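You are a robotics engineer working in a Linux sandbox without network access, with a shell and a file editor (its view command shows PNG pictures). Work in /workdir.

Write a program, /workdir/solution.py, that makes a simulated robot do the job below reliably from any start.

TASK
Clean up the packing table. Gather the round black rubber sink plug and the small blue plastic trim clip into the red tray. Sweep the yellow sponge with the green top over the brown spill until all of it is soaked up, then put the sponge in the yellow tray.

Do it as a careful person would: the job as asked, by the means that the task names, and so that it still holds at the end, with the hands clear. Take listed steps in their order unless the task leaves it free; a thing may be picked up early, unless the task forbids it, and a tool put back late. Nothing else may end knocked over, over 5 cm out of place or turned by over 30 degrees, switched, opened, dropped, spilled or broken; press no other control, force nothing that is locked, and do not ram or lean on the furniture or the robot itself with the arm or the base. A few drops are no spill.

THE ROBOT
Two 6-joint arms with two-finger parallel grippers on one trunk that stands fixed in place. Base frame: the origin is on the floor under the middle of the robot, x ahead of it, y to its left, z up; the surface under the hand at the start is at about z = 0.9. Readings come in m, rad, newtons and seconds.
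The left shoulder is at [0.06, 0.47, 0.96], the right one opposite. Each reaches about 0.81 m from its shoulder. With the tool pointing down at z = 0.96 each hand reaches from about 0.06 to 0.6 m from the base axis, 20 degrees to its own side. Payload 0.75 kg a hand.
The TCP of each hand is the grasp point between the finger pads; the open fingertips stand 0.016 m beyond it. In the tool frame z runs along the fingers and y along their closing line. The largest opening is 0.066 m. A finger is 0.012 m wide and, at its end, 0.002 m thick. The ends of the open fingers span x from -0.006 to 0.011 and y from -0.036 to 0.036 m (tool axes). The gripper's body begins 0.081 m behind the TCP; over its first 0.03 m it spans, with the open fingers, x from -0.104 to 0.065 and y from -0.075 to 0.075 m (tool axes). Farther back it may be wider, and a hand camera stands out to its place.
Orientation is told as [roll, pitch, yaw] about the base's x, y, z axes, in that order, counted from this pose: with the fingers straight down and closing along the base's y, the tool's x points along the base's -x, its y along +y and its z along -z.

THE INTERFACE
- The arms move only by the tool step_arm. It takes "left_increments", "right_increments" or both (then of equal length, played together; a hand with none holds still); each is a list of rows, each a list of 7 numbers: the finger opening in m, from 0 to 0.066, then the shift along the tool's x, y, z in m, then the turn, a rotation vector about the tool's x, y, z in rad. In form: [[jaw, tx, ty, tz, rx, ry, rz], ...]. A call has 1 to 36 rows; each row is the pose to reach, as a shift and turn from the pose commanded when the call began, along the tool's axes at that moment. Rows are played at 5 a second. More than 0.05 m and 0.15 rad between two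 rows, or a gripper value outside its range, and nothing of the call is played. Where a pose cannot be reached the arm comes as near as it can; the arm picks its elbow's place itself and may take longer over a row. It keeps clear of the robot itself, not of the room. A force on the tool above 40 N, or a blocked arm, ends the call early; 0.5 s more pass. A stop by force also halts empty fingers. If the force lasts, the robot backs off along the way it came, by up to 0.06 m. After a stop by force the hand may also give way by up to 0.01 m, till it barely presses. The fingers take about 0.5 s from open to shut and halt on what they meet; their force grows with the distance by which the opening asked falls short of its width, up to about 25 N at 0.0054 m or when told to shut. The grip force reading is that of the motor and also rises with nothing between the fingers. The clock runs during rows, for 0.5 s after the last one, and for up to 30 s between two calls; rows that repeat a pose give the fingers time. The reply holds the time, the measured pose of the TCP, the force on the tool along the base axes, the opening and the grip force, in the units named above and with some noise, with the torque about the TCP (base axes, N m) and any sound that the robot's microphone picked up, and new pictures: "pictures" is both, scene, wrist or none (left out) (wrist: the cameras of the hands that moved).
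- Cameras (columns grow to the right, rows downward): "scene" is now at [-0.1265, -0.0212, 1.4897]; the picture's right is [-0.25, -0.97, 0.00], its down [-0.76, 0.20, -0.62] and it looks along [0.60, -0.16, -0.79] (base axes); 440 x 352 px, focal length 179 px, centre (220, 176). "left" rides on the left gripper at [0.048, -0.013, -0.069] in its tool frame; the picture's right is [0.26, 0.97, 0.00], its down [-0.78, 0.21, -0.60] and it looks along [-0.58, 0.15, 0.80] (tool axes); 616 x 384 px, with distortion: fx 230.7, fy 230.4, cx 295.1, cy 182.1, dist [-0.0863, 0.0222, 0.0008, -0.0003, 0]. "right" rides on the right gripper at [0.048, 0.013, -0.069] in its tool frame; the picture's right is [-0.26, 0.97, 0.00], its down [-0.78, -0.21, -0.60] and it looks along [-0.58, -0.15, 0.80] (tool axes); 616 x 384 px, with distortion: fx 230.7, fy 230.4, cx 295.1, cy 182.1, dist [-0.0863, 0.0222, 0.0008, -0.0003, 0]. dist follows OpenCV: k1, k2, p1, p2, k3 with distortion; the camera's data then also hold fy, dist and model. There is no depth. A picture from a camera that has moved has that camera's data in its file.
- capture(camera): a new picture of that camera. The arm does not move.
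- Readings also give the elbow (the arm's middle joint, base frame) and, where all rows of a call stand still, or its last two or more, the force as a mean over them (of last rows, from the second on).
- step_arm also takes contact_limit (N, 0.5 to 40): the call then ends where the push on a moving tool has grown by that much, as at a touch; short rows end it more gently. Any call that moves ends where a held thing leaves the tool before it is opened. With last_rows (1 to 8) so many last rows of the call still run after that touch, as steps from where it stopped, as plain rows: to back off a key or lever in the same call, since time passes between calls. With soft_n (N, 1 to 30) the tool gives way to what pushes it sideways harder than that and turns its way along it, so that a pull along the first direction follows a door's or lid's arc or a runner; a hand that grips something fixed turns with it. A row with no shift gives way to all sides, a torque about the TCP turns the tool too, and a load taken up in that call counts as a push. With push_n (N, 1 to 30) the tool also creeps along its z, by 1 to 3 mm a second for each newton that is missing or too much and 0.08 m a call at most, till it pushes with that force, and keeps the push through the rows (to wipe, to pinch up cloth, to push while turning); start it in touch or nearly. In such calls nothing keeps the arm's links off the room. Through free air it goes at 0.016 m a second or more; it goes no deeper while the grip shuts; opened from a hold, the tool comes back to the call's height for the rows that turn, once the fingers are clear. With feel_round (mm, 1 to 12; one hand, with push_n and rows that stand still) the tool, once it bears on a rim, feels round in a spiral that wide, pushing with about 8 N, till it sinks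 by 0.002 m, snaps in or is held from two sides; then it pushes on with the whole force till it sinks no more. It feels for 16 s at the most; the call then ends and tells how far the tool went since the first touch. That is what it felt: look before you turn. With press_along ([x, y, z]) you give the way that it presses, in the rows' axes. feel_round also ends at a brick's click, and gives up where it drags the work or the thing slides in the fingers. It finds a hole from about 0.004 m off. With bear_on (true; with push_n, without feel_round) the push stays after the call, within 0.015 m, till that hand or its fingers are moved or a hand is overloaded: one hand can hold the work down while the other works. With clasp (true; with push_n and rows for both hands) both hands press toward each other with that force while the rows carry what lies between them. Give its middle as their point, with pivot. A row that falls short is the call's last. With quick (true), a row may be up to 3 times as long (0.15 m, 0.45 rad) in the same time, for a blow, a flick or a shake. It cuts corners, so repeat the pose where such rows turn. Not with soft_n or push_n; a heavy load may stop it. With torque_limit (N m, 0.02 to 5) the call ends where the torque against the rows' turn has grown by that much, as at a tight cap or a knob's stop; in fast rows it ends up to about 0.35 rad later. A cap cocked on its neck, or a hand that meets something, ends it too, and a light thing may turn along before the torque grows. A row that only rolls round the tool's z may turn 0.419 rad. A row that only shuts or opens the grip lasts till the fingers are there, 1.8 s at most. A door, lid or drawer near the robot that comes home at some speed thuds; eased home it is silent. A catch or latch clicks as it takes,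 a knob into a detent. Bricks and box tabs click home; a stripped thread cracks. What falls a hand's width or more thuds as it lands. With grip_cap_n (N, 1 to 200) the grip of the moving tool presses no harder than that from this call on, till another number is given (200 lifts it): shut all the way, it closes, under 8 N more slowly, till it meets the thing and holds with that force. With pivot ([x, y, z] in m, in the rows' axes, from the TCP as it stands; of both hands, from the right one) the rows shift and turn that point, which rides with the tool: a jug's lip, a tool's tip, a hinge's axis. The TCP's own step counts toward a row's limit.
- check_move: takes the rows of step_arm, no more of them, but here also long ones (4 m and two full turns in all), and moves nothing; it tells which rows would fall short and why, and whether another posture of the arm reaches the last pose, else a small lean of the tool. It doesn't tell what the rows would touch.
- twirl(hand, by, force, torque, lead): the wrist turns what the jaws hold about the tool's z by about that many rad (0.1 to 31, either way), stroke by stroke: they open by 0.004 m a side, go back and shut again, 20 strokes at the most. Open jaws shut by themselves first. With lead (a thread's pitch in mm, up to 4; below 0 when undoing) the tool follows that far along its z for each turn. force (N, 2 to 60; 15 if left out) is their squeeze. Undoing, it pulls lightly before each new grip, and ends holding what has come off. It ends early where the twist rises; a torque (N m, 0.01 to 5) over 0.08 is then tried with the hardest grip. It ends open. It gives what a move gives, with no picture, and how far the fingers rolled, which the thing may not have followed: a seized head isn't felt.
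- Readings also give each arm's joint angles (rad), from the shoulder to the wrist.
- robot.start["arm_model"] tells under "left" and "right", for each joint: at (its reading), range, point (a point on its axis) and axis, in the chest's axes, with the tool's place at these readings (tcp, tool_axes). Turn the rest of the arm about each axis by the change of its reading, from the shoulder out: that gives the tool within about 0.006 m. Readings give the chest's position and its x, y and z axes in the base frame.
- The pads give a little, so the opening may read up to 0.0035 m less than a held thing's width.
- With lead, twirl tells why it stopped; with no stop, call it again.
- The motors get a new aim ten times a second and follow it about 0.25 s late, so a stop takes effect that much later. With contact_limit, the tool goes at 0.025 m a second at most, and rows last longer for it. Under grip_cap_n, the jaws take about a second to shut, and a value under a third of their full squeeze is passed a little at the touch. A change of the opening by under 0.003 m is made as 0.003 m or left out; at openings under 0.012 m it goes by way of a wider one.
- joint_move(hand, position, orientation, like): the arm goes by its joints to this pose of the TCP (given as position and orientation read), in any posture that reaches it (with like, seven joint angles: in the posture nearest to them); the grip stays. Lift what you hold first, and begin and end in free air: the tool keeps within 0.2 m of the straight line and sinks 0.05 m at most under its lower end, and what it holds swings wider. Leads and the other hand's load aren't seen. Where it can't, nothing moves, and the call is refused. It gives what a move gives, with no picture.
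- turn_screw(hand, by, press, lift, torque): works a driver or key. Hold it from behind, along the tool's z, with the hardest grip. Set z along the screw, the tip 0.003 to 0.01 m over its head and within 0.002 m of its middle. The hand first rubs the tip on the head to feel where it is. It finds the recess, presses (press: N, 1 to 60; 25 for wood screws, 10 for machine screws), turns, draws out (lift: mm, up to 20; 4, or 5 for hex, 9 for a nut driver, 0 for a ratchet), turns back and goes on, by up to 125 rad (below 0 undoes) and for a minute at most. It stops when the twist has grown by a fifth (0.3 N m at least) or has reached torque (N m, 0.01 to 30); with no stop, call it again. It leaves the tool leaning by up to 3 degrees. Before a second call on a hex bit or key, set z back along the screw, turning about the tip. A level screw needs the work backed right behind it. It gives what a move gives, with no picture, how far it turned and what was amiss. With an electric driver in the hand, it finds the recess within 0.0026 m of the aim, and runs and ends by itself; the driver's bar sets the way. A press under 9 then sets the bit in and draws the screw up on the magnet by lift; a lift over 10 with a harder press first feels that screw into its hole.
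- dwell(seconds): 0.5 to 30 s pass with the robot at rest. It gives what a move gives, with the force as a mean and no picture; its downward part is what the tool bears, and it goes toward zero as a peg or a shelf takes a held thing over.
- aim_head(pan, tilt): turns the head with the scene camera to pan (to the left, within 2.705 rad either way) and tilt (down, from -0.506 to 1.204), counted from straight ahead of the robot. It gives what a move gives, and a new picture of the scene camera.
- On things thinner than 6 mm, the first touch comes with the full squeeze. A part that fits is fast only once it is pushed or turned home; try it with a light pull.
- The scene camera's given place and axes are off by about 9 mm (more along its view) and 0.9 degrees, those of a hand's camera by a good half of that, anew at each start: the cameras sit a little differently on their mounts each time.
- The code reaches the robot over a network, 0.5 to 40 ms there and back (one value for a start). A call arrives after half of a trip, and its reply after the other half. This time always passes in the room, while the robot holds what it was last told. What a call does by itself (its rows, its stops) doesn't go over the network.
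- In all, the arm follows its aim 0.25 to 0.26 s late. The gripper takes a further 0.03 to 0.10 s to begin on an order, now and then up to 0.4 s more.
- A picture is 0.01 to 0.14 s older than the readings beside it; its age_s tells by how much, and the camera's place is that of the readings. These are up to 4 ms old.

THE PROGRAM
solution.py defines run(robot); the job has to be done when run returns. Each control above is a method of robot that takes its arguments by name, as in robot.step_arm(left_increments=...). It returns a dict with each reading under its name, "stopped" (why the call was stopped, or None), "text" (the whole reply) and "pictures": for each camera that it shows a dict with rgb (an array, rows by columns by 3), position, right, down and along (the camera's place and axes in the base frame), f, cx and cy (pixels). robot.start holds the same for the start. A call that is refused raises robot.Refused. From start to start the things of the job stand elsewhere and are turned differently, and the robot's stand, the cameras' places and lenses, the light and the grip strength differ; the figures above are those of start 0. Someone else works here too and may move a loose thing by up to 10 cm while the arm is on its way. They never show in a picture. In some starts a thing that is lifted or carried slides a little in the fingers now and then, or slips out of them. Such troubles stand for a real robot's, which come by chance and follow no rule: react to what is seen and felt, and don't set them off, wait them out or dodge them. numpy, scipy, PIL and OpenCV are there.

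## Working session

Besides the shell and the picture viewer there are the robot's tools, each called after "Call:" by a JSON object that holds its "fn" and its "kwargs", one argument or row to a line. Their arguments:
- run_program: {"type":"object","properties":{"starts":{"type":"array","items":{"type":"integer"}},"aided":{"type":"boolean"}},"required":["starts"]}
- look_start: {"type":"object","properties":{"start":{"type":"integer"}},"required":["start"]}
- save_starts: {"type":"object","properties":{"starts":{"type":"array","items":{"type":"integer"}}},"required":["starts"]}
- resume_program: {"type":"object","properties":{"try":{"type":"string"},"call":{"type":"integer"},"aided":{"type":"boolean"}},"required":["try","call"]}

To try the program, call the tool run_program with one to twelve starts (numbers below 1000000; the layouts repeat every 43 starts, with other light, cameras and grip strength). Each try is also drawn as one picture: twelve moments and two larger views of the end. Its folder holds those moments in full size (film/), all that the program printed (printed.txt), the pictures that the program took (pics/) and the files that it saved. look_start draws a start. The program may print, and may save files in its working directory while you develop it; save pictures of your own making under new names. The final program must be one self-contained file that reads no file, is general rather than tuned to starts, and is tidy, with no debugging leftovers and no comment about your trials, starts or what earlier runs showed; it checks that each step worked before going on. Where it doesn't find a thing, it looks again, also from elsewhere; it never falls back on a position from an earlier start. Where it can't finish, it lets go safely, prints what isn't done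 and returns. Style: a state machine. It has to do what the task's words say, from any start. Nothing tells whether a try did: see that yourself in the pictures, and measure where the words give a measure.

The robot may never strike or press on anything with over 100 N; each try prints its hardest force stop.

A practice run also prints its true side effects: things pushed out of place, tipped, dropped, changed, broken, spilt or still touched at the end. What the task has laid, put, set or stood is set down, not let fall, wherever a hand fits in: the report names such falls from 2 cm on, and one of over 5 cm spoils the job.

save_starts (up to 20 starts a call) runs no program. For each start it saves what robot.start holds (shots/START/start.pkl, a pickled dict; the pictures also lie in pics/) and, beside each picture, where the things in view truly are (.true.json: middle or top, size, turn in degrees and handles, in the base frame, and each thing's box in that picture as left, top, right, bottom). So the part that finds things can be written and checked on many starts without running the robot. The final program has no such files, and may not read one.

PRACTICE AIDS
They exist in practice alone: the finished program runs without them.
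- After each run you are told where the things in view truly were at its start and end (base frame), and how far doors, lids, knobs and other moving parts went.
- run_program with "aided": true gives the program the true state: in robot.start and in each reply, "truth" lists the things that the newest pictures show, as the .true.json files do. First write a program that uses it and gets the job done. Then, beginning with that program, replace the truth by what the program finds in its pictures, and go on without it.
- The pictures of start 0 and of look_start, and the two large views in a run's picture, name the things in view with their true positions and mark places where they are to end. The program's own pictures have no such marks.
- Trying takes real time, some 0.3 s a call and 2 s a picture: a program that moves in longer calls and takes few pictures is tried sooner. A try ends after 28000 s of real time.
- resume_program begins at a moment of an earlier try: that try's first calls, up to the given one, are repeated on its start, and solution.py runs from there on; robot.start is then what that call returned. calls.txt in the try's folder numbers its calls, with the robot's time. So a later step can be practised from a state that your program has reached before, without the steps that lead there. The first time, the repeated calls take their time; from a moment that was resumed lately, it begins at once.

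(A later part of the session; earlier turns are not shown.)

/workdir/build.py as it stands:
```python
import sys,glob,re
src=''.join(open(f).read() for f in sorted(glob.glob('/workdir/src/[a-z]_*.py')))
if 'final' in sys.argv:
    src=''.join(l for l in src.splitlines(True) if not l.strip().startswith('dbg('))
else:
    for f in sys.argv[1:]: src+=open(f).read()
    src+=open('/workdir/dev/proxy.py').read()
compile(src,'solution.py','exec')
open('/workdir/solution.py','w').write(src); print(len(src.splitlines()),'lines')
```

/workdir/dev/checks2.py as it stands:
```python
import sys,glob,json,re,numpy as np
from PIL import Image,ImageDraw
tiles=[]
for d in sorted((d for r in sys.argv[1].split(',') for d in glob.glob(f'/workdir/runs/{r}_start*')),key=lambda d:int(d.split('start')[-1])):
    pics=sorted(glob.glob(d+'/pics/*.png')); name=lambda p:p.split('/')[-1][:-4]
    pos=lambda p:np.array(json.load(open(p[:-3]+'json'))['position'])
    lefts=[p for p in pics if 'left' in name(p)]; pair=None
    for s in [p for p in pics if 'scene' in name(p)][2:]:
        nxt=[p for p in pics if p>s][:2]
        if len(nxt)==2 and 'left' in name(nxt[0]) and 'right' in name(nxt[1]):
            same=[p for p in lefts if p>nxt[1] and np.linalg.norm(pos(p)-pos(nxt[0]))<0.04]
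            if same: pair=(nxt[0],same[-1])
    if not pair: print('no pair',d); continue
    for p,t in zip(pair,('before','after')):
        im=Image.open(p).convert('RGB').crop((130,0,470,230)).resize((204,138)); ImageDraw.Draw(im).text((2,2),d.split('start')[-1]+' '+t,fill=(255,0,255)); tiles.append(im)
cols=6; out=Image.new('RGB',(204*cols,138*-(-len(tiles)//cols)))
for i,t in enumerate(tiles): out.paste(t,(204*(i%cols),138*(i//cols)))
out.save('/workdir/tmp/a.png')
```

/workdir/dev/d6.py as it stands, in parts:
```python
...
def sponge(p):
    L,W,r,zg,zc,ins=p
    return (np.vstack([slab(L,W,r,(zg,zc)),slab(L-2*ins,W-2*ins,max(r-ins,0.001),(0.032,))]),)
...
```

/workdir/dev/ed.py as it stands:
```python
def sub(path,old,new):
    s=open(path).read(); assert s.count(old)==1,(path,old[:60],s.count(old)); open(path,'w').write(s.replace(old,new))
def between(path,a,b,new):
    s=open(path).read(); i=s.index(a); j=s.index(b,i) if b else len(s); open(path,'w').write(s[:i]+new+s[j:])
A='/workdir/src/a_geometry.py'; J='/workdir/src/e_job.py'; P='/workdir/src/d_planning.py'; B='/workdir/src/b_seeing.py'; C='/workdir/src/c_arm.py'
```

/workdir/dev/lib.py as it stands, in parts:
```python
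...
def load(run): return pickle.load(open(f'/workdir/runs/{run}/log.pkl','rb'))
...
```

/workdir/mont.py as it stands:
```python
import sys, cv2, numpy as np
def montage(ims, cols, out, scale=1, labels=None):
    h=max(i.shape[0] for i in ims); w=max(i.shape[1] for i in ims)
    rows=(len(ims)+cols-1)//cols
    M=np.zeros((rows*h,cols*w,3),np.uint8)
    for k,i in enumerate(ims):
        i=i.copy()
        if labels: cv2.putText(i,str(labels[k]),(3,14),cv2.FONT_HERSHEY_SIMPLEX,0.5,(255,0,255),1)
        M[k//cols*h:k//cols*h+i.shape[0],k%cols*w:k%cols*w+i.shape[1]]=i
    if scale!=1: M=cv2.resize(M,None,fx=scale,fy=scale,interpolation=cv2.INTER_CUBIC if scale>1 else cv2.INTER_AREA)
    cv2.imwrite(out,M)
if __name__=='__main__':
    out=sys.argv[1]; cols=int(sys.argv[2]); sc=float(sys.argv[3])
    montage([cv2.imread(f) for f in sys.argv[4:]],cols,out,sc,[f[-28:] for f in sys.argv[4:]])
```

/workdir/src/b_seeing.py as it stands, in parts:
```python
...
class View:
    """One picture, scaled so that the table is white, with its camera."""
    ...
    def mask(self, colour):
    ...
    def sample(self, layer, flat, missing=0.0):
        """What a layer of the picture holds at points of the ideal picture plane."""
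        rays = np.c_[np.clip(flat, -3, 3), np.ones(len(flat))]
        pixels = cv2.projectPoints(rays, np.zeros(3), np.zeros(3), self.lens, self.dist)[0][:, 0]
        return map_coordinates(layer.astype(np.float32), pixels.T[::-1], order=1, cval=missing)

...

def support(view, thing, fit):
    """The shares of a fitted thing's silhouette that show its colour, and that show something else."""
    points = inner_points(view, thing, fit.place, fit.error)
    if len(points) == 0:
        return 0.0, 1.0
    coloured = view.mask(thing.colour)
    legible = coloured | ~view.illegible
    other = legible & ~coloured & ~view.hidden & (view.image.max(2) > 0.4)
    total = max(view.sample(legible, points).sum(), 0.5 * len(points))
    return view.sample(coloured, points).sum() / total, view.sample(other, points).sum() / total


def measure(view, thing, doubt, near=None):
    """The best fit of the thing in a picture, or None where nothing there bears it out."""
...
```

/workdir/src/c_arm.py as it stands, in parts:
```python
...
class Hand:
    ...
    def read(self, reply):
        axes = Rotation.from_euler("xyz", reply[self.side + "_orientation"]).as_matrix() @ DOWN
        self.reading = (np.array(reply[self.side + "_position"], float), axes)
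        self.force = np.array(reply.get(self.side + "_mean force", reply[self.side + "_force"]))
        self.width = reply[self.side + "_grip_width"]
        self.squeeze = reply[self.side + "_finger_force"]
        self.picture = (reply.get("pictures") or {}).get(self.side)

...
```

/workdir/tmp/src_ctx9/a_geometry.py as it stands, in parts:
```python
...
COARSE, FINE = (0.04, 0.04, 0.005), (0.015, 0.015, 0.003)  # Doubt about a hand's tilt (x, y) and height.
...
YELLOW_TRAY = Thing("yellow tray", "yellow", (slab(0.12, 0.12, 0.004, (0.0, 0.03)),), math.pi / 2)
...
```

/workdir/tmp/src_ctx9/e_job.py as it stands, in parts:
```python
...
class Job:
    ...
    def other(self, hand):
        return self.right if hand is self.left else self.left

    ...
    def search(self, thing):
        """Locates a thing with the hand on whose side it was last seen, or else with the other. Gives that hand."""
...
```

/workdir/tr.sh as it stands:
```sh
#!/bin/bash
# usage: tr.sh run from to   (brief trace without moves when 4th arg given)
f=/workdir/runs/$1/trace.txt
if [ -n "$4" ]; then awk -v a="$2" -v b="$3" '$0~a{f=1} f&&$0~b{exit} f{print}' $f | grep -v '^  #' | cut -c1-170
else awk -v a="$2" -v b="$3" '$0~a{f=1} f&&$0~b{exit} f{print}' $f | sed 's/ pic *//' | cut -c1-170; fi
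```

Call:
{"fn": "run_program", "kwargs": {
  "starts": [344,345,346,347,348,349,350,351,352,353,354,355]
}}

```text
start 344: the program ran to its end; ended at 281 s after 164 calls; force stops 0; side effects: none; picture: runs/065_start344/film.png
truly, at the start (base frame, m): trim clip middle [0.487, 0.243, 0.909], turned -3.0 degrees; parts tray middle [0.317, 0.02, 0.92], turned 177.0 degrees; sink plug middle [0.507, 0.098, 0.91], turned 132.0 degrees; sponge middle [0.404, -0.312, 0.916]; parts tray middle [0.637, -0.13, 0.915], turned -99.0 degrees; brake pad box middle [0.38, -0.45, 0.937], turned -86.0 degrees
truly, at the end (base frame, m): parts tray middle [0.317, 0.022, 0.92], turned 178.0 degrees; sink plug middle [0.335, 0.002, 0.914], turned 122.0 degrees; sponge middle [0.631, -0.145, 0.92]; parts tray middle [0.636, -0.131, 0.915], turned -99.0 degrees; brake pad box middle [0.38, -0.45, 0.937], turned -86.0 degrees; fuel filter box middle [0.38, -0.63, 0.97], turned -98.0 degrees
truly, parts that move: top packing table drawer slides from 0 (shut) to 336 (open) mm: 0 at the start, 0 to 0 on the way, 0 at the end; scanner clear key slides from 0 (shut) to 4 (open) mm: -0 at the start, -0 to -0 on the way, -0 at the end; second packing table drawer slides from 0 (shut) to 336 (open) mm: 0 at the start, 0 to 0 on the way, 0 at the end
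The job is done.

start 345: the program ran to its end; ended at 282 s after 162 calls; force stops 0; side effects: none; picture: runs/065_start345/film.png
truly, at the start (base frame, m): trim clip middle [0.465, 0.32, 0.909], turned -179.0 degrees; parts tray middle [0.539, 0.078, 0.92], turned 39.0 degrees; sink plug middle [0.496, 0.253, 0.91], turned -90.0 degrees; sponge middle [0.421, -0.244, 0.916]; parts tray middle [0.622, -0.154, 0.915], turned -99.0 degrees; brake pad box middle [0.43, -0.4, 0.937], turned -86.0 degrees
truly, at the end (base frame, m): trim clip middle [0.536, 0.081, 0.913], turned 126.0 degrees; parts tray middle [0.54, 0.074, 0.92], turned 39.0 degrees; sink plug middle [0.58, 0.07, 0.914], turned -67.0 degrees; sponge middle [0.62, -0.149, 0.92]; parts tray middle [0.622, -0.154, 0.915], turned -99.0 degrees; fuel filter box middle [0.43, -0.58, 0.97], turned -98.0 degrees; brake pad box middle [0.43, -0.4, 0.937], turned -86.0 degrees; parts tray middle [0.42, -0.8, 0.93], turned -90.0 degrees
truly, parts that move: top packing table drawer slides from 0 (shut) to 336 (open) mm: 0 at the start, 0 to 0 on the way, 0 at the end; scanner clear key slides from 0 (shut) to 4 (open) mm: -0 at the start, -0 to -0 on the way, -0 at the end; second packing table drawer slides from 0 (shut) to 336 (open) mm: 0 at the start, 0 to 0 on the way, 0 at the end
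The job is done.

start 346: the program ran to its end; ended at 271 s after 148 calls; force stops 0; side effects: none; picture: runs/065_start346/film.png
truly, at the start (base frame, m): trim clip middle [0.452, 0.233, 0.909], turned -128.0 degrees; parts tray middle [0.437, 0.016, 0.92], turned 168.0 degrees; sink plug middle [0.47, 0.154, 0.91], turned 16.0 degrees; sponge middle [0.356, -0.293, 0.916]; parts tray middle [0.604, -0.159, 0.915], turned -42.0 degrees; brake pad box middle [0.38, -0.45, 0.937], turned -86.0 degrees
truly, at the end (base frame, m): trim clip middle [0.424, 0.029, 0.913], turned 171.0 degrees; parts tray middle [0.44, 0.021, 0.92], turned 167.0 degrees; sink plug middle [0.457, 0.001, 0.914], turned -1.0 degrees; sponge middle [0.703, -0.19, 0.92]; parts tray middle [0.697, -0.188, 0.915], turned -44.0 degrees; brake pad box middle [0.38, -0.45, 0.937], turned -86.0 degrees; fuel filter box middle [0.38, -0.63, 0.97], turned -98.0 degrees
truly, parts that move: top packing table drawer slides from 0 (shut) to 336 (open) mm: 0 at the start, 0 to 0 on the way, 0 at the end; scanner clear key slides from 0 (shut) to 4 (open) mm: -0 at the start, -0 to -0 on the way, -0 at the end; second packing table drawer slides from 0 (shut) to 336 (open) mm: 0 at the start, 0 to 0 on the way, 0 at the end
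FIND_TRAY: the yellow tray is not where it was
The job is done.

start 347: the program ran to its end; ended at 250 s after 145 calls; force stops 0; side effects: none; picture: runs/065_start347/film.png
truly, at the start (base frame, m): trim clip middle [0.403, 0.346, 0.909], turned 179.0 degrees; parts tray middle [0.426, 0.131, 0.92], turned -27.0 degrees; sink plug middle [0.665, 0.199, 0.91], turned -20.0 degrees; sponge middle [0.319, -0.189, 0.916]; parts tray middle [0.617, -0.133, 0.915], turned -152.0 degrees; brake pad box middle [0.38, -0.4, 0.937], turned -86.0 degrees
truly, at the end (base frame, m): trim clip middle [0.404, 0.143, 0.913], turned 136.0 degrees; parts tray middle [0.418, 0.133, 0.92], turned -27.0 degrees; sink plug middle [0.427, 0.104, 0.914], turned -65.0 degrees; sponge middle [0.619, -0.133, 0.92]; parts tray middle [0.617, -0.133, 0.915], turned -152.0 degrees; fuel filter box middle [0.38, -0.58, 0.97], turned -98.0 degrees; brake pad box middle [0.38, -0.4, 0.937], turned -86.0 degrees; parts tray middle [0.37, -0.8, 0.93], turned -90.0 degrees
truly, parts that move: top packing table drawer slides from 0 (shut) to 336 (open) mm: 0 at the start, 0 to 0 on the way, 0 at the end; second packing table drawer slides from 0 (shut) to 336 (open) mm: 0 at the start, 0 to 0 on the way, 0 at the end; scanner clear key slides from 0 (shut) to 4 (open) mm: -0 at the start, -0 to -0 on the way, -0 at the end
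The job is done.

start 348: the program ran to its end; ended at 286 s after 174 calls; force stops 0; side effects: none; picture: runs/065_start348/film.png
truly, at the start (base frame, m): trim clip middle [0.366, 0.077, 0.909], turned -149.0 degrees; parts tray middle [0.538, -0.014, 0.92], turned 8.0 degrees; sink plug middle [0.579, 0.187, 0.91], turned 46.0 degrees; sponge middle [0.353, -0.273, 0.916]; parts tray middle [0.619, -0.206, 0.915], turned -33.0 degrees; brake pad box middle [0.43, -0.45, 0.937], turned -86.0 degrees
truly, at the end (base frame, m): trim clip middle [0.528, -0.008, 0.912], turned 81.0 degrees; parts tray middle [0.536, -0.01, 0.92], turned 7.0 degrees; sink plug middle [0.554, -0.036, 0.914], turned 31.0 degrees; sponge middle [0.621, -0.207, 0.92]; parts tray middle [0.619, -0.206, 0.915], turned -33.0 degrees; brake pad box middle [0.43, -0.45, 0.937], turned -86.0 degrees; fuel filter box middle [0.43, -0.63, 0.97], turned -98.0 degrees
truly, parts that move: top packing table drawer slides from 0 (shut) to 336 (open) mm: 0 at the start, 0 to 0 on the way, 0 at the end; second packing table drawer slides from 0 (shut) to 336 (open) mm: 0 at the start, 0 to 0 on the way, 0 at the end; scanner clear key slides from 0 (shut) to 4 (open) mm: -0 at the start, -0 to -0 on the way, -0 at the end
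The job is done.

start 349: the program ran to its end; ended at 255 s after 146 calls; force stops 0; side effects: none; picture: runs/065_start349/film.png
truly, at the start (base frame, m): trim clip middle [0.381, 0.169, 0.909], turned -91.0 degrees; parts tray middle [0.427, 0.074, 0.92], turned -103.0 degrees; sink plug middle [0.463, 0.301, 0.91], turned -143.0 degrees; sponge middle [0.302, -0.181, 0.916]; parts tray middle [0.505, -0.204, 0.915], turned -43.0 degrees; brake pad box middle [0.38, -0.4, 0.937], turned -86.0 degrees
truly, at the end (base frame, m): trim clip middle [0.41, 0.09, 0.913], turned -16.0 degrees; parts tray middle [0.43, 0.078, 0.92], turned -103.0 degrees; sink plug middle [0.44, 0.058, 0.914], turned -176.0 degrees; sponge middle [0.506, -0.207, 0.92]; parts tray middle [0.505, -0.204, 0.915], turned -43.0 degrees; fuel filter box middle [0.38, -0.58, 0.97], turned -98.0 degrees; brake pad box middle [0.38, -0.4, 0.937], turned -86.0 degrees; parts tray middle [0.37, -0.8, 0.93], turned -90.0 degrees
truly, parts that move: top packing table drawer slides from 0 (shut) to 336 (open) mm: 0 at the start, 0 to 0 on the way, 0 at the end; scanner clear key slides from 0 (shut) to 4 (open) mm: -0 at the start, -0 to -0 on the way, -0 at the end; second packing table drawer slides from 0 (shut) to 336 (open) mm: 0 at the start, 0 to 0 on the way, 0 at the end
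The job is done.

start 350: the program ran to its end; ended at 259 s after 146 calls; force stops 0; side effects: none; picture: runs/065_start350/film.png
truly, at the start (base frame, m): trim clip middle [0.384, 0.262, 0.909], turned 12.0 degrees; parts tray middle [0.349, 0.16, 0.92], turned 175.0 degrees; sink plug middle [0.578, 0.256, 0.91], turned -68.0 degrees; sponge middle [0.388, -0.161, 0.916]; parts tray middle [0.596, -0.08, 0.915], turned -93.0 degrees; brake pad box middle [0.38, -0.35, 0.937], turned -86.0 degrees
truly, at the end (base frame, m): trim clip middle [0.374, 0.162, 0.913], turned -7.0 degrees; parts tray middle [0.35, 0.158, 0.92], turned 176.0 degrees; sink plug middle [0.332, 0.158, 0.914], turned -51.0 degrees; sponge middle [0.596, -0.076, 0.92]; parts tray middle [0.596, -0.08, 0.915], turned -93.0 degrees; fuel filter box middle [0.38, -0.53, 0.97], turned -98.0 degrees; brake pad box middle [0.38, -0.35, 0.937], turned -86.0 degrees; parts tray middle [0.37, -0.75, 0.93], turned -90.0 degrees
truly, parts that move: top packing table drawer slides from 0 (shut) to 336 (open) mm: 0 at the start, 0 to 0 on the way, 0 at the end; second packing table drawer slides from 0 (shut) to 336 (open) mm: 0 at the start, 0 to 0 on the way, 0 at the end
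The job is done.

start 351: the program ran to its end; ended at 279 s after 164 calls; force stops 0; side effects: none; picture: runs/065_start351/film.png
truly, at the start (base frame, m): trim clip middle [0.378, 0.203, 0.909], turned 28.0 degrees; parts tray middle [0.472, 0.055, 0.92], turned 0.0 degrees; sink plug middle [0.526, 0.167, 0.91], turned -20.0 degrees; sponge middle [0.349, -0.264, 0.916]; parts tray middle [0.597, -0.155, 0.915], turned 10.0 degrees; brake pad box middle [0.38, -0.45, 0.937], turned -86.0 degrees
truly, at the end (base frame, m): trim clip middle [0.463, 0.071, 0.913], turned -93.0 degrees; parts tray middle [0.468, 0.056, 0.92], turned -1.0 degrees; sink plug middle [0.491, 0.039, 0.914], turned 2.0 degrees; sponge middle [0.597, -0.161, 0.92]; parts tray middle [0.597, -0.155, 0.915], turned 10.0 degrees; brake pad box middle [0.38, -0.45, 0.937], turned -86.0 degrees; fuel filter box middle [0.38, -0.63, 0.97], turned -98.0 degrees
truly, parts that move: top packing table drawer slides from 0 (shut) to 336 (open) mm: 0 at the start, 0 to 0 on the way, 0 at the end; second packing table drawer slides from 0 (shut) to 336 (open) mm: 0 at the start, 0 to 0 on the way, 0 at the end
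The job is done.

start 352: the program ran to its end; ended at 372 s after 216 calls; force stops 0; side effects: none; picture: runs/065_start352/film.png
truly, at the start (base frame, m): trim clip middle [0.497, 0.209, 0.909], turned 7.0 degrees; parts tray middle [0.476, 0.081, 0.92], turned -38.0 degrees; sink plug middle [0.665, 0.185, 0.91], turned 162.0 degrees; sponge middle [0.413, -0.248, 0.916]; parts tray middle [0.596, -0.099, 0.915], turned -81.0 degrees; brake pad box middle [0.43, -0.4, 0.937], turned -86.0 degrees
truly, at the end (base frame, m): trim clip middle [0.465, 0.099, 0.913], turned -27.0 degrees; parts tray middle [0.475, 0.08, 0.92], turned -38.0 degrees; sink plug middle [0.482, 0.063, 0.914], turned 108.0 degrees; sponge middle [0.598, -0.099, 0.92]; parts tray middle [0.596, -0.099, 0.915], turned -81.0 degrees; fuel filter box middle [0.43, -0.58, 0.97], turned -98.0 degrees; brake pad box middle [0.43, -0.4, 0.937], turned -86.0 degrees; parts tray middle [0.42, -0.8, 0.93], turned -90.0 degrees
truly, parts that move: top packing table drawer slides from 0 (shut) to 336 (open) mm: 0 at the start, 0 to 0 on the way, 0 at the end; second packing table drawer slides from 0 (shut) to 336 (open) mm: 0 at the start, 0 to 0 on the way, 0 at the end
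FIND_TRAY: the yellow tray is not where it was
FIND_TRAY: the yellow tray is not where it was
FIND_TRAY: the yellow tray is not where it was
FIND_TRAY: the yellow tray is not where it was
FIND_TRAY: the yellow tray is not where it was
FIND_TRAY: the yellow tray is not where it was
FIND_TRAY: the yellow tray is not where it was
FIND_TRAY: the yellow tray is not where it was
The job is done.

start 353: the program ran to its end; ended at 267 s after 149 calls; force stops 0; side effects: none; picture: runs/065_start353/film.png
truly, at the start (base frame, m): trim clip middle [0.403, 0.127, 0.909], turned -127.0 degrees; parts tray middle [0.508, 0.049, 0.92], turned -53.0 degrees; sink plug middle [0.615, 0.261, 0.91], turned -48.0 degrees; sponge middle [0.496, -0.244, 0.916]; parts tray middle [0.637, -0.189, 0.915], turned 48.0 degrees; brake pad box middle [0.48, -0.45, 0.937], turned -86.0 degrees
truly, at the end (base frame, m): trim clip middle [0.508, 0.05, 0.913], turned -55.0 degrees; parts tray middle [0.511, 0.048, 0.92], turned -52.0 degrees; sink plug middle [0.544, 0.042, 0.914], turned -34.0 degrees; sponge middle [0.638, -0.186, 0.92]; parts tray middle [0.635, -0.19, 0.915], turned 48.0 degrees; brake pad box middle [0.48, -0.45, 0.937], turned -86.0 degrees; fuel filter box middle [0.48, -0.63, 0.97], turned -98.0 degrees
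truly, parts that move: top packing table drawer slides from 0 (shut) to 336 (open) mm: 0 at the start, 0 to 0 on the way, 0 at the end; second packing table drawer slides from 0 (shut) to 336 (open) mm: 0 at the start, 0 to 0 on the way, 0 at the end
The job is done.

start 354: the program ran to its end; ended at 263 s after 156 calls; force stops 0; side effects: none; picture: runs/065_start354/film.png
truly, at the start (base frame, m): trim clip middle [0.369, 0.324, 0.909], turned -165.0 degrees; parts tray middle [0.449, 0.218, 0.92], turned 36.0 degrees; sink plug middle [0.631, 0.24, 0.91], turned -68.0 degrees; sponge middle [0.409, -0.198, 0.916]; parts tray middle [0.568, -0.135, 0.915], turned -38.0 degrees; brake pad box middle [0.43, -0.35, 0.937], turned -86.0 degrees
truly, at the end (base frame, m): trim clip middle [0.43, 0.238, 0.913], turned 124.0 degrees; parts tray middle [0.451, 0.22, 0.92], turned 36.0 degrees; sink plug middle [0.474, 0.213, 0.914], turned -50.0 degrees; sponge middle [0.567, -0.135, 0.92]; parts tray middle [0.568, -0.135, 0.915], turned -38.0 degrees; fuel filter box middle [0.43, -0.53, 0.97], turned -98.0 degrees; brake pad box middle [0.43, -0.35, 0.937], turned -86.0 degrees; parts tray middle [0.42, -0.75, 0.93], turned -90.0 degrees
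truly, parts that move: top packing table drawer slides from 0 (shut) to 336 (open) mm: 0 at the start, 0 to 0 on the way, 0 at the end; second packing table drawer slides from 0 (shut) to 336 (open) mm: 0 at the start, 0 to 0 on the way, 0 at the end; scanner clear key slides from 0 (shut) to 4 (open) mm: -0 at the start, -0 to -0 on the way, -0 at the end
PICK_PART: the sink plug is not where it was
The job is done.

start 355: the program ran to its end; ended at 273 s after 165 calls; force stops 0; side effects: none; picture: runs/065_start355/film.png
truly, at the start (base frame, m): trim clip middle [0.48, 0.204, 0.909], turned 24.0 degrees; parts tray middle [0.45, 0.096, 0.92], turned 90.0 degrees; sink plug middle [0.66, 0.209, 0.91], turned -60.0 degrees; sponge middle [0.403, -0.212, 0.916]; parts tray middle [0.553, -0.172, 0.915], turned -75.0 degrees; brake pad box middle [0.43, -0.4, 0.937], turned -86.0 degrees
truly, at the end (base frame, m): trim clip middle [0.425, 0.104, 0.913], turned 0.0 degrees; parts tray middle [0.452, 0.102, 0.92], turned 90.0 degrees; sink plug middle [0.469, 0.083, 0.914], turned -83.0 degrees; sponge middle [0.555, -0.17, 0.92]; parts tray middle [0.553, -0.172, 0.915], turned -75.0 degrees; fuel filter box middle [0.43, -0.58, 0.97], turned -98.0 degrees; brake pad box middle [0.43, -0.4, 0.937], turned -86.0 degrees; parts tray middle [0.42, -0.8, 0.93], turned -90.0 degrees
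truly, parts that move: top packing table drawer slides from 0 (shut) to 336 (open) mm: 0 at the start, 0 to 0 on the way, 0 at the end; second packing table drawer slides from 0 (shut) to 336 (open) mm: 0 at the start, 0 to 0 on the way, 0 at the end
The job is done.
```

```bash
cd /workdir; ./tr.sh 065_start352 'STATE FIND_TRAY' 'STATE MAP_SPILL' | head -70; python3 dev/checks2.py 065
```

```text
STATE FIND_TRAY
  #65 l t=107.2 n=11 p=[0.3325, 0.266, 1.0917] o=[0.037, 0.058, -1.0] F=[11.23, -10.29, 5.62] w=0.0659 ff=0.0
  #66 r t=111.5 n=19 p=[0.5264, -0.1653, 1.0721] o=[0.012, -0.398, 0.573] F=[-16.24, -11.37, -8.99] w=0.0659 ff=0.0
    calibrate right 1 [-0.0012 -0.0054  0.0081] 0.0005
    calibrate right 2 [-0.0012 -0.0054  0.0081] 0.0005
    fit yellow tray [ 0.6035 -0.0952  1.7186] err [1.8 0.4] 0.0056 match 0.82 misfit 0.24 shown 0.67 belied 0.32
    see yellow tray  [ 0.6035 -0.0952  1.7186] twist [1.8 0.4 0. ] rise 0.0056
  #67 r t=113.6 n=7 p=[0.551, -0.1311, 0.9861] o=[-0.025, -0.431, 0.612] F=[0.85, -0.83, 4.73] w=0.0659 ff=0.0
    calibrate right 3 [-0.0011 -0.0056  0.0084] 0.0005
    calibrate right 4 [-0.0011 -0.0056  0.0084] 0.0005
    fit yellow tray [ 0.6031 -0.0966  0.151 ] err [-0.4 -0.4] -0.0023 match 0.71 misfit 0.34 shown 0.54 belied 0.45
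SETBACK the yellow tray is not where it was
  #68 r t=114.7 n=2 p=[0.5498, -0.1319, 0.9913] o=[-0.025, -0.421, 0.611] F=[-14.0, -11.0, -5.9] w=0.0659 ff=0.1
STATE FIND_TRAY
  #69 l t=116.0 n=4 p=[0.3319, 0.2674, 1.0917] o=[0.037, 0.061, -0.998] F=[7.61, -6.72, 2.26] w=0.0659 ff=0.0
  #70 r t=117.7 n=6 p=[0.53, -0.1449, 1.0465] o=[-0.021, -0.384, 0.609] F=[19.69, 14.97, 5.16] w=0.0659 ff=0.0
    calibrate right 5 [-0.0013 -0.0058  0.0084] 0.0005
    fit yellow tray [ 0.6045 -0.0958  1.7222] err [ 0.1 -0.4] -0.0016 match 0.86 misfit 0.35 shown 0.76 belied 0.23
    see yellow tray  [ 0.6045 -0.0958  1.7222] twist [1.9 0.1 0. ] rise 0.0040
  #71 r t=119.5 n=6 p=[0.5535, -0.1292, 0.9866] o=[-0.018, -0.424, 0.609] F=[0.75, 1.5, 5.58] w=0.0659 ff=0.1
    fit yellow tray [ 0.6039 -0.0966  0.1492] err [-0.6 -0.1] -0.0007 match 0.70 misfit 0.45 shown 0.53 belied 0.46
SETBACK the yellow tray is not where it was
  #72 r t=120.6 n=2 p=[0.5518, -0.1306, 0.9925] o=[-0.017, -0.412, 0.608] F=[-14.2, -10.1, -6.4] w=0.0659 ff=0.1
STATE FIND_TRAY
  #73 l t=121.9 n=4 p=[0.3315, 0.2677, 1.0921] o=[0.037, 0.059, -0.998] F=[5.61, -4.51, 0.66] w=0.0659 ff=0.1
  #74 r t=123.6 n=6 p=[0.5298, -0.1456, 1.0466] o=[-0.018, -0.365, 0.606] F=[2.3, 1.97, -6.33] w=0.0659 ff=0.1
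    fit yellow tray [ 0.6048 -0.097   0.1528] err [-0.5 -0. ] 0.0007 match 0.86 misfit 0.29 shown 0.81 belied 0.19
    see yellow tray  [ 0.6048 -0.097   0.1528] twist [1.4 0.  0. ] rise 0.0047
  #75 r t=125.4 n=6 p=[0.5505, -0.1318, 0.9873] o=[-0.016, -0.424, 0.607] F=[0.11, 0.42, 4.94] w=0.0659 ff=0.0
    fit yellow tray [ 0.6037 -0.0967  1.7206] err [-0.1  0. ] -0.0012 match 0.71 misfit 0.46 shown 0.53 belied 0.45
SETBACK the yellow tray is not where it was
  #76 r t=126.5 n=2 p=[0.549, -0.1323, 0.9911] o=[-0.012, -0.415, 0.607] F=[-3.7, -0.9, -0.2] w=0.0659 ff=0.0
STATE FIND_TRAY
  #77 l t=127.8 n=4 p=[0.3314, 0.268, 1.0925] o=[0.037, 0.059, -0.998] F=[4.54, -3.84, 0.35] w=0.0659 ff=0.2
  #78 r t=129.5 n=6 p=[0.5291, -0.1471, 1.0471] o=[-0.012, -0.381, 0.606] F=[20.33, 14.37, 4.78] w=0.0659 ff=0.1
    fit yellow tray [ 0.6074 -0.0968  0.1599] err [-0.  -0.7] -0.0007 match 0.86 misfit 0.48 shown 0.59 belied 0.41
  #79 l t=132.8 n=13 p=[0.2204, 0.4704, 1.1174] o=[0.054, 0.019, -0.503] F=[8.56, -1.21, 7.05] w=0.0659 ff=0.0
  #80 r t=137.1 n=19 p=[0.22, -0.471, 1.135] o=[-0.001, 0.004, 0.501] F=[7.89, 1.74, 6.51] w=0.0659 ff=0.1
  #81 aim_head {'pan': 0.0, 'tilt': 0.8}
  #82 r t=142.4 n=19 p=[0.5297, -0.1673, 1.0688] o=[-0.01, -0.382, 0.578] F=[-15.01, -10.29, -7.98] w=0.0659 ff=0.0
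    fit yellow tray [ 0.6046 -0.0956  0.1481] err [0.4 0.2] 0.0004 match 0.88 misfit 0.24 shown 0.88 belied 0.12
    see yellow tray  [ 0.6046 -0.0956  0.1481] twist [1.8 0.2 0. ] rise 0.0051
  #83 r t=144.4 n=7 p=[0.5532, -0.1348, 0.989] o=[-0.019, -0.431, 0.604] F=[0.8, -0.56, 4.78] w=0.0659 ff=0.1
    fit yellow tray [ 0.6038 -0.0968  0.1492] err [-0.5 -0.3] -0.0018 match 0.72 misfit 0.41 shown 0.52 belied 0.46
SETBACK the yellow tray is not where it was
  #84 r t=145.5 n=2 p=[0.5527, -0.1345, 0.9964] o=[-0.019, -0.424, 0.605] F=[-18.0, -13.3, -6.1] w=0.0659 ff=0.1
STATE FIND_TRAY
  #85 l t=148.6 n=13 p=[0.3271, 0.2735, 1.0984] o=[0.045, 0.047, -0.995] F=[-9.26, 8.23, -8.19] w=0.0659 ff=0.0
  #86 r t=150.3 n=6 p=[0.5318, -0.1481, 1.0481] o=[-0.019, -0.382, 0.604] F=[19.84, 14.71, 4.91] w=0.0659 ff=0.1
    fit yellow tray [ 0.6045 -0.0956  0.1513] err [ 0.1 -0.2] -0.0012 match 0.87 misfit 0.28 shown 0.79 belied 0.21
    see yellow tray  [ 0.6045 -0.0956  0.1513] twist [1.9 0.  0. ] rise 0.0040
  #87 r t=152.2 n=6 p=[0.5533, -0.133, 0.9878] o=[-0.021, -0.422, 0.606] F=[2.43, 0.87, 5.59] w=0.0659 ff=0.0
    fit yellow tray [ 0.6037 -0.0965  0.1489] err [-0.5 -0. ] -0.0008 match 0.71 misfit 0.46 shown 0.53 belied 0.45
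SETBACK the yellow tray is not where it was
  #88 r t=153.2 n=2 p=[0.5515, -0.1337, 0.994] o=[-0.021, -0.412, 0.606] F=[-15.7, -11.7, -6.4] w=0.0659 ff=0.1
STATE FIND_TRAY
  #89 l t=154.6 n=4 p=[0.3275, 0.2727, 1.0992] o=[0.046, 0.045, -0.997] F=[-7.49, 6.7, -6.45] w=0.0659 ff=0.0
  #90 r t=156.3 n=6 p=[0.5299, -0.1475, 1.0466] o=[-0.023, -0.368, 0.613] F=[6.01, 4.88, -3.78] w=0.0659 ff=0.1
    fit yellow tray [ 0.605  -0.0956  0.1517] err [-0. -0.] -0.0002 match 0.86 misfit 0.30 shown 0.76 belied 0.24
    see yellow tray  [ 0.605  -0.0956  0.1517] twist [1.9 0.  0. ] rise 0.0037
  #91 r t=158.1 n=6 p=[0.5516, -0.133, 0.9893] o=[-0.021, -0.426, 0.609] F=[1.83, 1.03, 5.61] w=0.0659 ff=0.1
    fit yellow tray [ 0.6039 -0.0967  0.1485] err [-0.6 -0.1] -0.0002 match 0.71 misfit 0.49 shown 0.53 belied 0.46
SETBACK the yellow tray is not where it was
  #92 r t=159.2 n=2 p=[0.5507, -0.1335, 0.9954] o=[-0.021, -0.419, 0.609] F=[-16.9, -12.4, -5.9] w=0.0659 ff=0.1
STATE FIND_TRAY
  #93 l t=160.5 n=4 p=[0.3278, 0.2723, 1.0996] o=[0.045, 0.044, -0.996] F=[-5.1, 4.59, -3.32] w=0.0659 ff=0.0
  #94 r t=162.2 n=6 p=[0.5303, -0.148, 1.0455] o=[-0.017, -0.365, 0.607] F=[6.47, 4.95, -3.86] w=0.0659 ff=0.0
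    fit yellow tray [ 0.6043 -0.0958  1.7206] err [-0.1  0.2] 0.0006 match 0.86 misfit 0.28 shown 0.59 belied 0.40
  #95 l t=165.5 n=13 p=[0.2227, 0.4709, 1.1157] o=[0.058, 0.016, -0.501] F=[8.33, -1.5, 6.81] w=0.0659 ff=0.1
  #96 r t=169.8 n=19 p=[0.2214, -0.4724, 1.1365] o=[-0.01, 0.007, 0.501] F=[8.31, 1.38, 6.58] w=0.0659 ff=0.0
```

View /workdir/tmp/a.png

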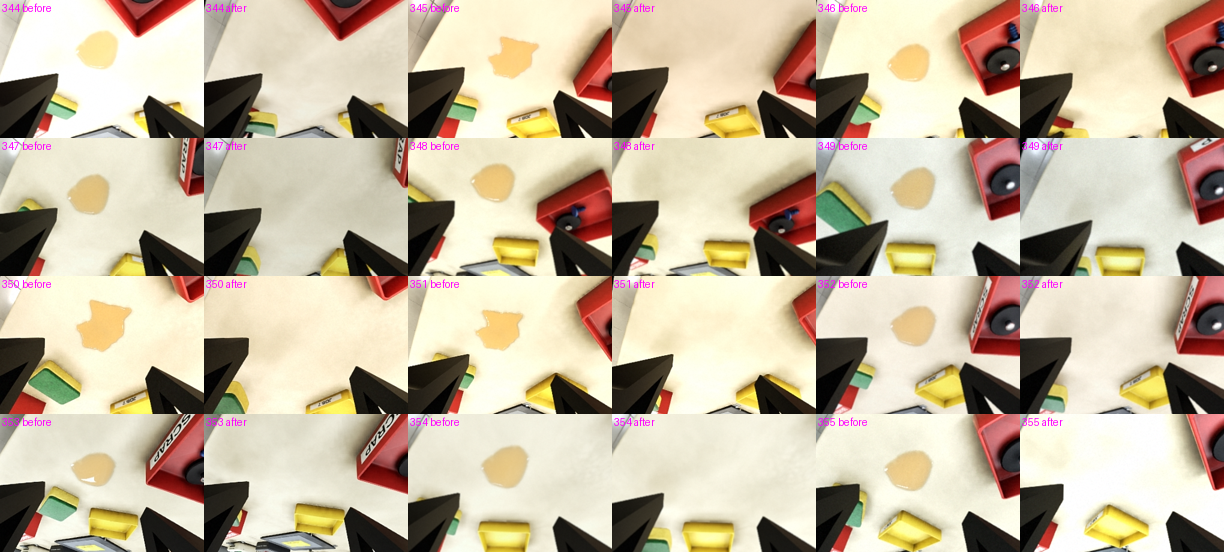

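```bash
cd /workdir; cat > dev/d13.py <<'E'
exec(open('/workdir/dev/lib.py').read())
import json
from PIL import Image
def pic(run,n):
    j=json.load(open(f'/workdir/runs/{run}/pics/{n}.json')); j['rgb']=np.array(Image.open(f'/workdir/runs/{run}/pics/{n}.png').convert('RGB')); return j
if __name__=='__main__':
    ps=[p.split('/')[-1][:-4] for p in sorted(glob.glob('/workdir/runs/065_start352/pics/*right.png'))]; print(ps[:8])
    rows=[]
    for n in ps[2:4]:
        p=pic('065_start352',n); v=View(p); m=v.mask('yellow')
        o=p['rgb'].copy(); o[m]=(255,0,255); o[v.illegible&~m]=(0,255,255)
        rows.append(np.hstack([p['rgb'],o]))
        for (u,w) in ((300,120),(300,160),(250,100),(330,60),(100,50)): print(n,p['rgb'][w,u],v.image[w,u].round(2))
    Image.fromarray(np.vstack(rows)).save('/workdir/tmp/b.png')
E
python3 dev/d13.py; grep -h "fit yellow tray" runs/0[5-6]*/trace.txt | sed 's/.*shown \([0-9.]*\) belied \([0-9.]*\)/\2/' | sort -n | uniq -c | tail -25 | tr '\n' ' '
```

```text
['000_right', '002_right', '083_right', '084_right', '088_right', '089_right', '093_right', '094_right']
083_right [233 220 106] [0.96 0.9  0.45]
083_right [241 244 233] [0.99 1.   0.99]
083_right [145 138 114] [0.6  0.56 0.49]
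083_right [247 247 169] [1.01 1.01 0.72]
083_right [236 238 225] [0.97 0.97 0.96]
084_right [240 246 169] [1.02 1.05 0.76]
084_right [221 206  85] [0.94 0.88 0.38]
084_right [233 224 156] [0.99 0.95 0.7 ]
084_right [203 185  62] [0.86 0.79 0.29]
084_right [215 214 200] [0.91 0.91 0.9 ]
      2 0.23       3 0.24       5 0.25       1 0.26       2 0.27       3 0.28       2 0.29       1 0.30       2 0.31       3 0.32       1 0.33       3 0.34       2 0.36       2 0.37       3 0.38       6 0.39       9 0.40      11 0.41       9 0.42       5 0.43       7 0.44      14 0.45       8 0.46       2 0.47       4 0.48 
```

View /workdir/tmp/b.png

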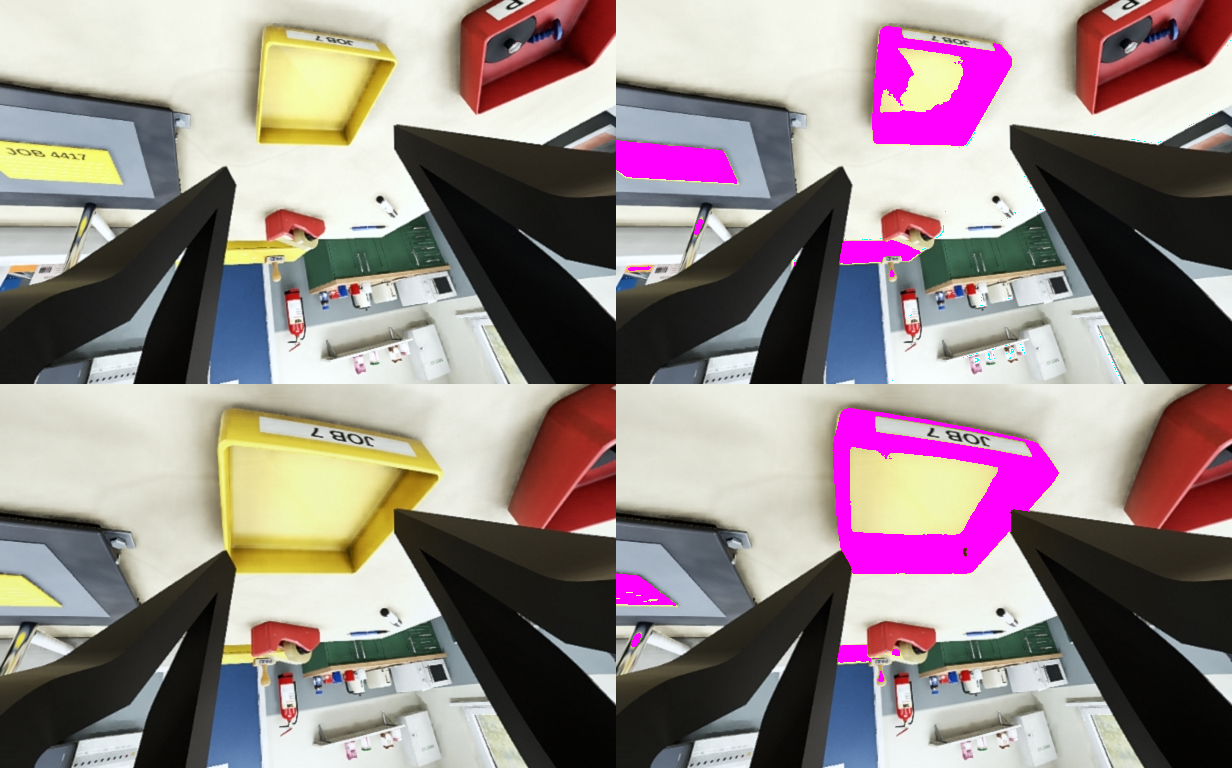

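```bash
cd /workdir; python3 - <<'E'
exec(open('/workdir/dev/ed.py').read())
sub(B,'''def support(view, thing, fit):''','''def support(view, thing, fit, contour):''')
sub(B,'''    total = max(view.sample(legible, points).sum(), 0.5 * len(points))
''','''    if thing is YELLOW_TRAY:  # Its floor may look white with glare, or be covered by the sponge.
        other &= cv2.fillConvexPoly(np.zeros(other.shape, np.uint8), cv2.convexHull(contour), 1) == 0
    total = max(view.sample(legible, points).sum(), 0.5 * len(points))
''')
sub(B,"support(view, thing, fit)\n","support(view, thing, fit, blob.contour)\n")
E
cat > dev/audit.py <<'E'
import glob,re,sys,collections,numpy as np
acc=collections.defaultdict(list); rej=collections.defaultdict(list)
for f in sorted(g for r in sys.argv[1:] for g in glob.glob(f'/workdir/runs/{r}_*/trace.txt')):
    L=open(f).read().splitlines(); st=''
    for i,l in enumerate(L):
        if l.startswith('STATE'): st=l[6:]
        m=re.search(r'fit ([a-z ]+) \[(.*?)\].*match ([\d.]+) misfit ([\d.]+) shown ([\d.]+) belied ([\d.]+)',l)
        if not m: continue
        nxt=L[i+1].strip() if i+1<len(L) else ''
        ok=nxt.startswith(('see','lie')) or (nxt.startswith('sponge top') and nxt.endswith('True'))
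        (acc if ok else rej)[(m[1],st)].append((f.split('/')[3],*map(float,m.groups()[2:])))
for k in sorted(set(acc)|set(rej)):
    a=np.array([x[1:] for x in acc[k]]).reshape(-1,4)
    s='%-12s %-14s ok %3d'%(*k,len(a))
    if len(a): s+=' match>=%.2f misfit<=%.2f shown>=%.2f belied<=%.2f'%(a[:,0].min(),a[:,1].max(),a[:,2].min(),a[:,3].max())
    print(s,'| refused',len(rej[k]), [(x[0][4:].replace('start',''),)+x[1:] for x in rej[k][:3]] if k[1] not in('MAP_SPILL','CHECK_SPILL') else '')
E
python3 dev/audit.py 056 057 061 064 065; sed -i 's/^if __name__.*/if False:/' dev/d13.py; python3 - <<'E'
exec(open('/workdir/dev/d13.py').read())
def dbg(*a): print(*a)
for n in ('083_right','084_right'): print(measure(View(pic('065_start352',n)),YELLOW_TRAY,COARSE,np.array([0.6,-0.1,0.15])) is not None)
E
```

```text
red tray     CHECK_SPILL    ok  31 match>=0.34 misfit<=0.36 shown>=0.26 belied<=0.08 | refused 12 
red tray     FIND_PART      ok 230 match>=0.76 misfit<=0.66 shown>=0.83 belied<=0.08 | refused 0 []
red tray     MAP_SPILL      ok  79 match>=0.14 misfit<=0.38 shown>=0.27 belied<=0.13 | refused 13 
red tray     SET_DOWN_PART  ok 109 match>=0.17 misfit<=0.88 shown>=0.28 belied<=0.15 | refused 2 [('332', 0.31, 0.13, 0.24, 0.02), ('332', 0.31, 0.12, 0.24, 0.02)]
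sink plug    FIND_PART      ok  67 match>=0.90 misfit<=0.63 shown>=0.86 belied<=0.12 | refused 0 []
sink plug    PICK_PART      ok 121 match>=0.62 misfit<=0.82 shown>=0.85 belied<=0.12 | refused 0 []
sponge       FIND_SPONGE    ok 242 match>=0.84 misfit<=0.51 shown>=0.97 belied<=0.03 | refused 0 []
sponge       FREE_SPONGE    ok  13 match>=0.56 misfit<=0.22 shown>=0.74 belied<=0.01 | refused 0 []
sponge       LEAVE_SPONGE   ok 169 match>=0.28 misfit<=0.54 shown>=0.42 belied<=0.22 | refused 3 [('221', 0.13, 0.36, 0.0, 0.01), ('239', 0.38, 0.1, 0.52, 0.47), ('346', 0.15, 0.15, 0.0, 0.0)]
sponge       PICK_SPONGE    ok 627 match>=0.51 misfit<=0.49 shown>=0.80 belied<=0.09 | refused 0 []
sponge       SEAT_SPONGE    ok  49 match>=0.28 misfit<=0.40 shown>=0.42 belied<=0.22 | refused 3 [('221', 0.13, 0.36, 0.0, 0.01), ('239', 0.38, 0.1, 0.52, 0.47), ('346', 0.15, 0.15, 0.0, 0.0)]
trim clip    FIND_PART      ok  66 match>=0.61 misfit<=1.12 shown>=0.63 belied<=0.32 | refused 1 [('222', 0.78, 2.0, 0.85, 0.15)]
trim clip    PICK_PART      ok 122 match>=0.68 misfit<=0.90 shown>=0.68 belied<=0.17 | refused 4 [('222', 0.78, 1.77, 0.85, 0.15), ('222', 0.79, 1.7, 0.88, 0.12), ('222', 0.78, 1.79, 0.86, 0.14)]
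yellow tray  FIND_PART      ok   2 match>=0.88 misfit<=0.36 shown>=0.98 belied<=0.01 | refused 0 []
yellow tray  FIND_SPONGE    ok  14 match>=0.65 misfit<=0.60 shown>=0.52 belied<=0.40 | refused 39 [('219', 0.81, 0.24, 0.56, 0.42), ('220', 0.89, 0.39, 0.53, 0.45), ('221', 0.58, 0.26, 0.54, 0.41)]
yellow tray  FIND_TRAY      ok 173 match>=0.58 misfit<=0.68 shown>=0.53 belied<=0.40 | refused 13 [('227', 0.86, 0.19, 0.59, 0.41), ('352', 0.71, 0.34, 0.54, 0.45), ('352', 0.7, 0.45, 0.53, 0.46)]
yellow tray  STOW_SPONGE    ok 102 match>=0.36 misfit<=0.84 shown>=0.51 belied<=0.25 | refused 5 [('231', 0.56, 1.19, 0.82, 0.17), ('29', 0.51, 0.88, 0.64, 0.3), ('335', 0.48, 3.08, 0.71, 0.27)]
    fit yellow tray [ 0.5969 -0.0927  0.1493] err [1.6 0.4] -0.0018 match 0.89 misfit 0.25 shown 0.67 belied 0.01
True
    fit yellow tray [ 0.5962 -0.0938  1.7222] err [1.2 0.1] -0.0042 match 0.72 misfit 0.35 shown 0.54 belied 0.00
True
```

```bash
cd /workdir; python3 build.py
```

```text
1575 lines
```

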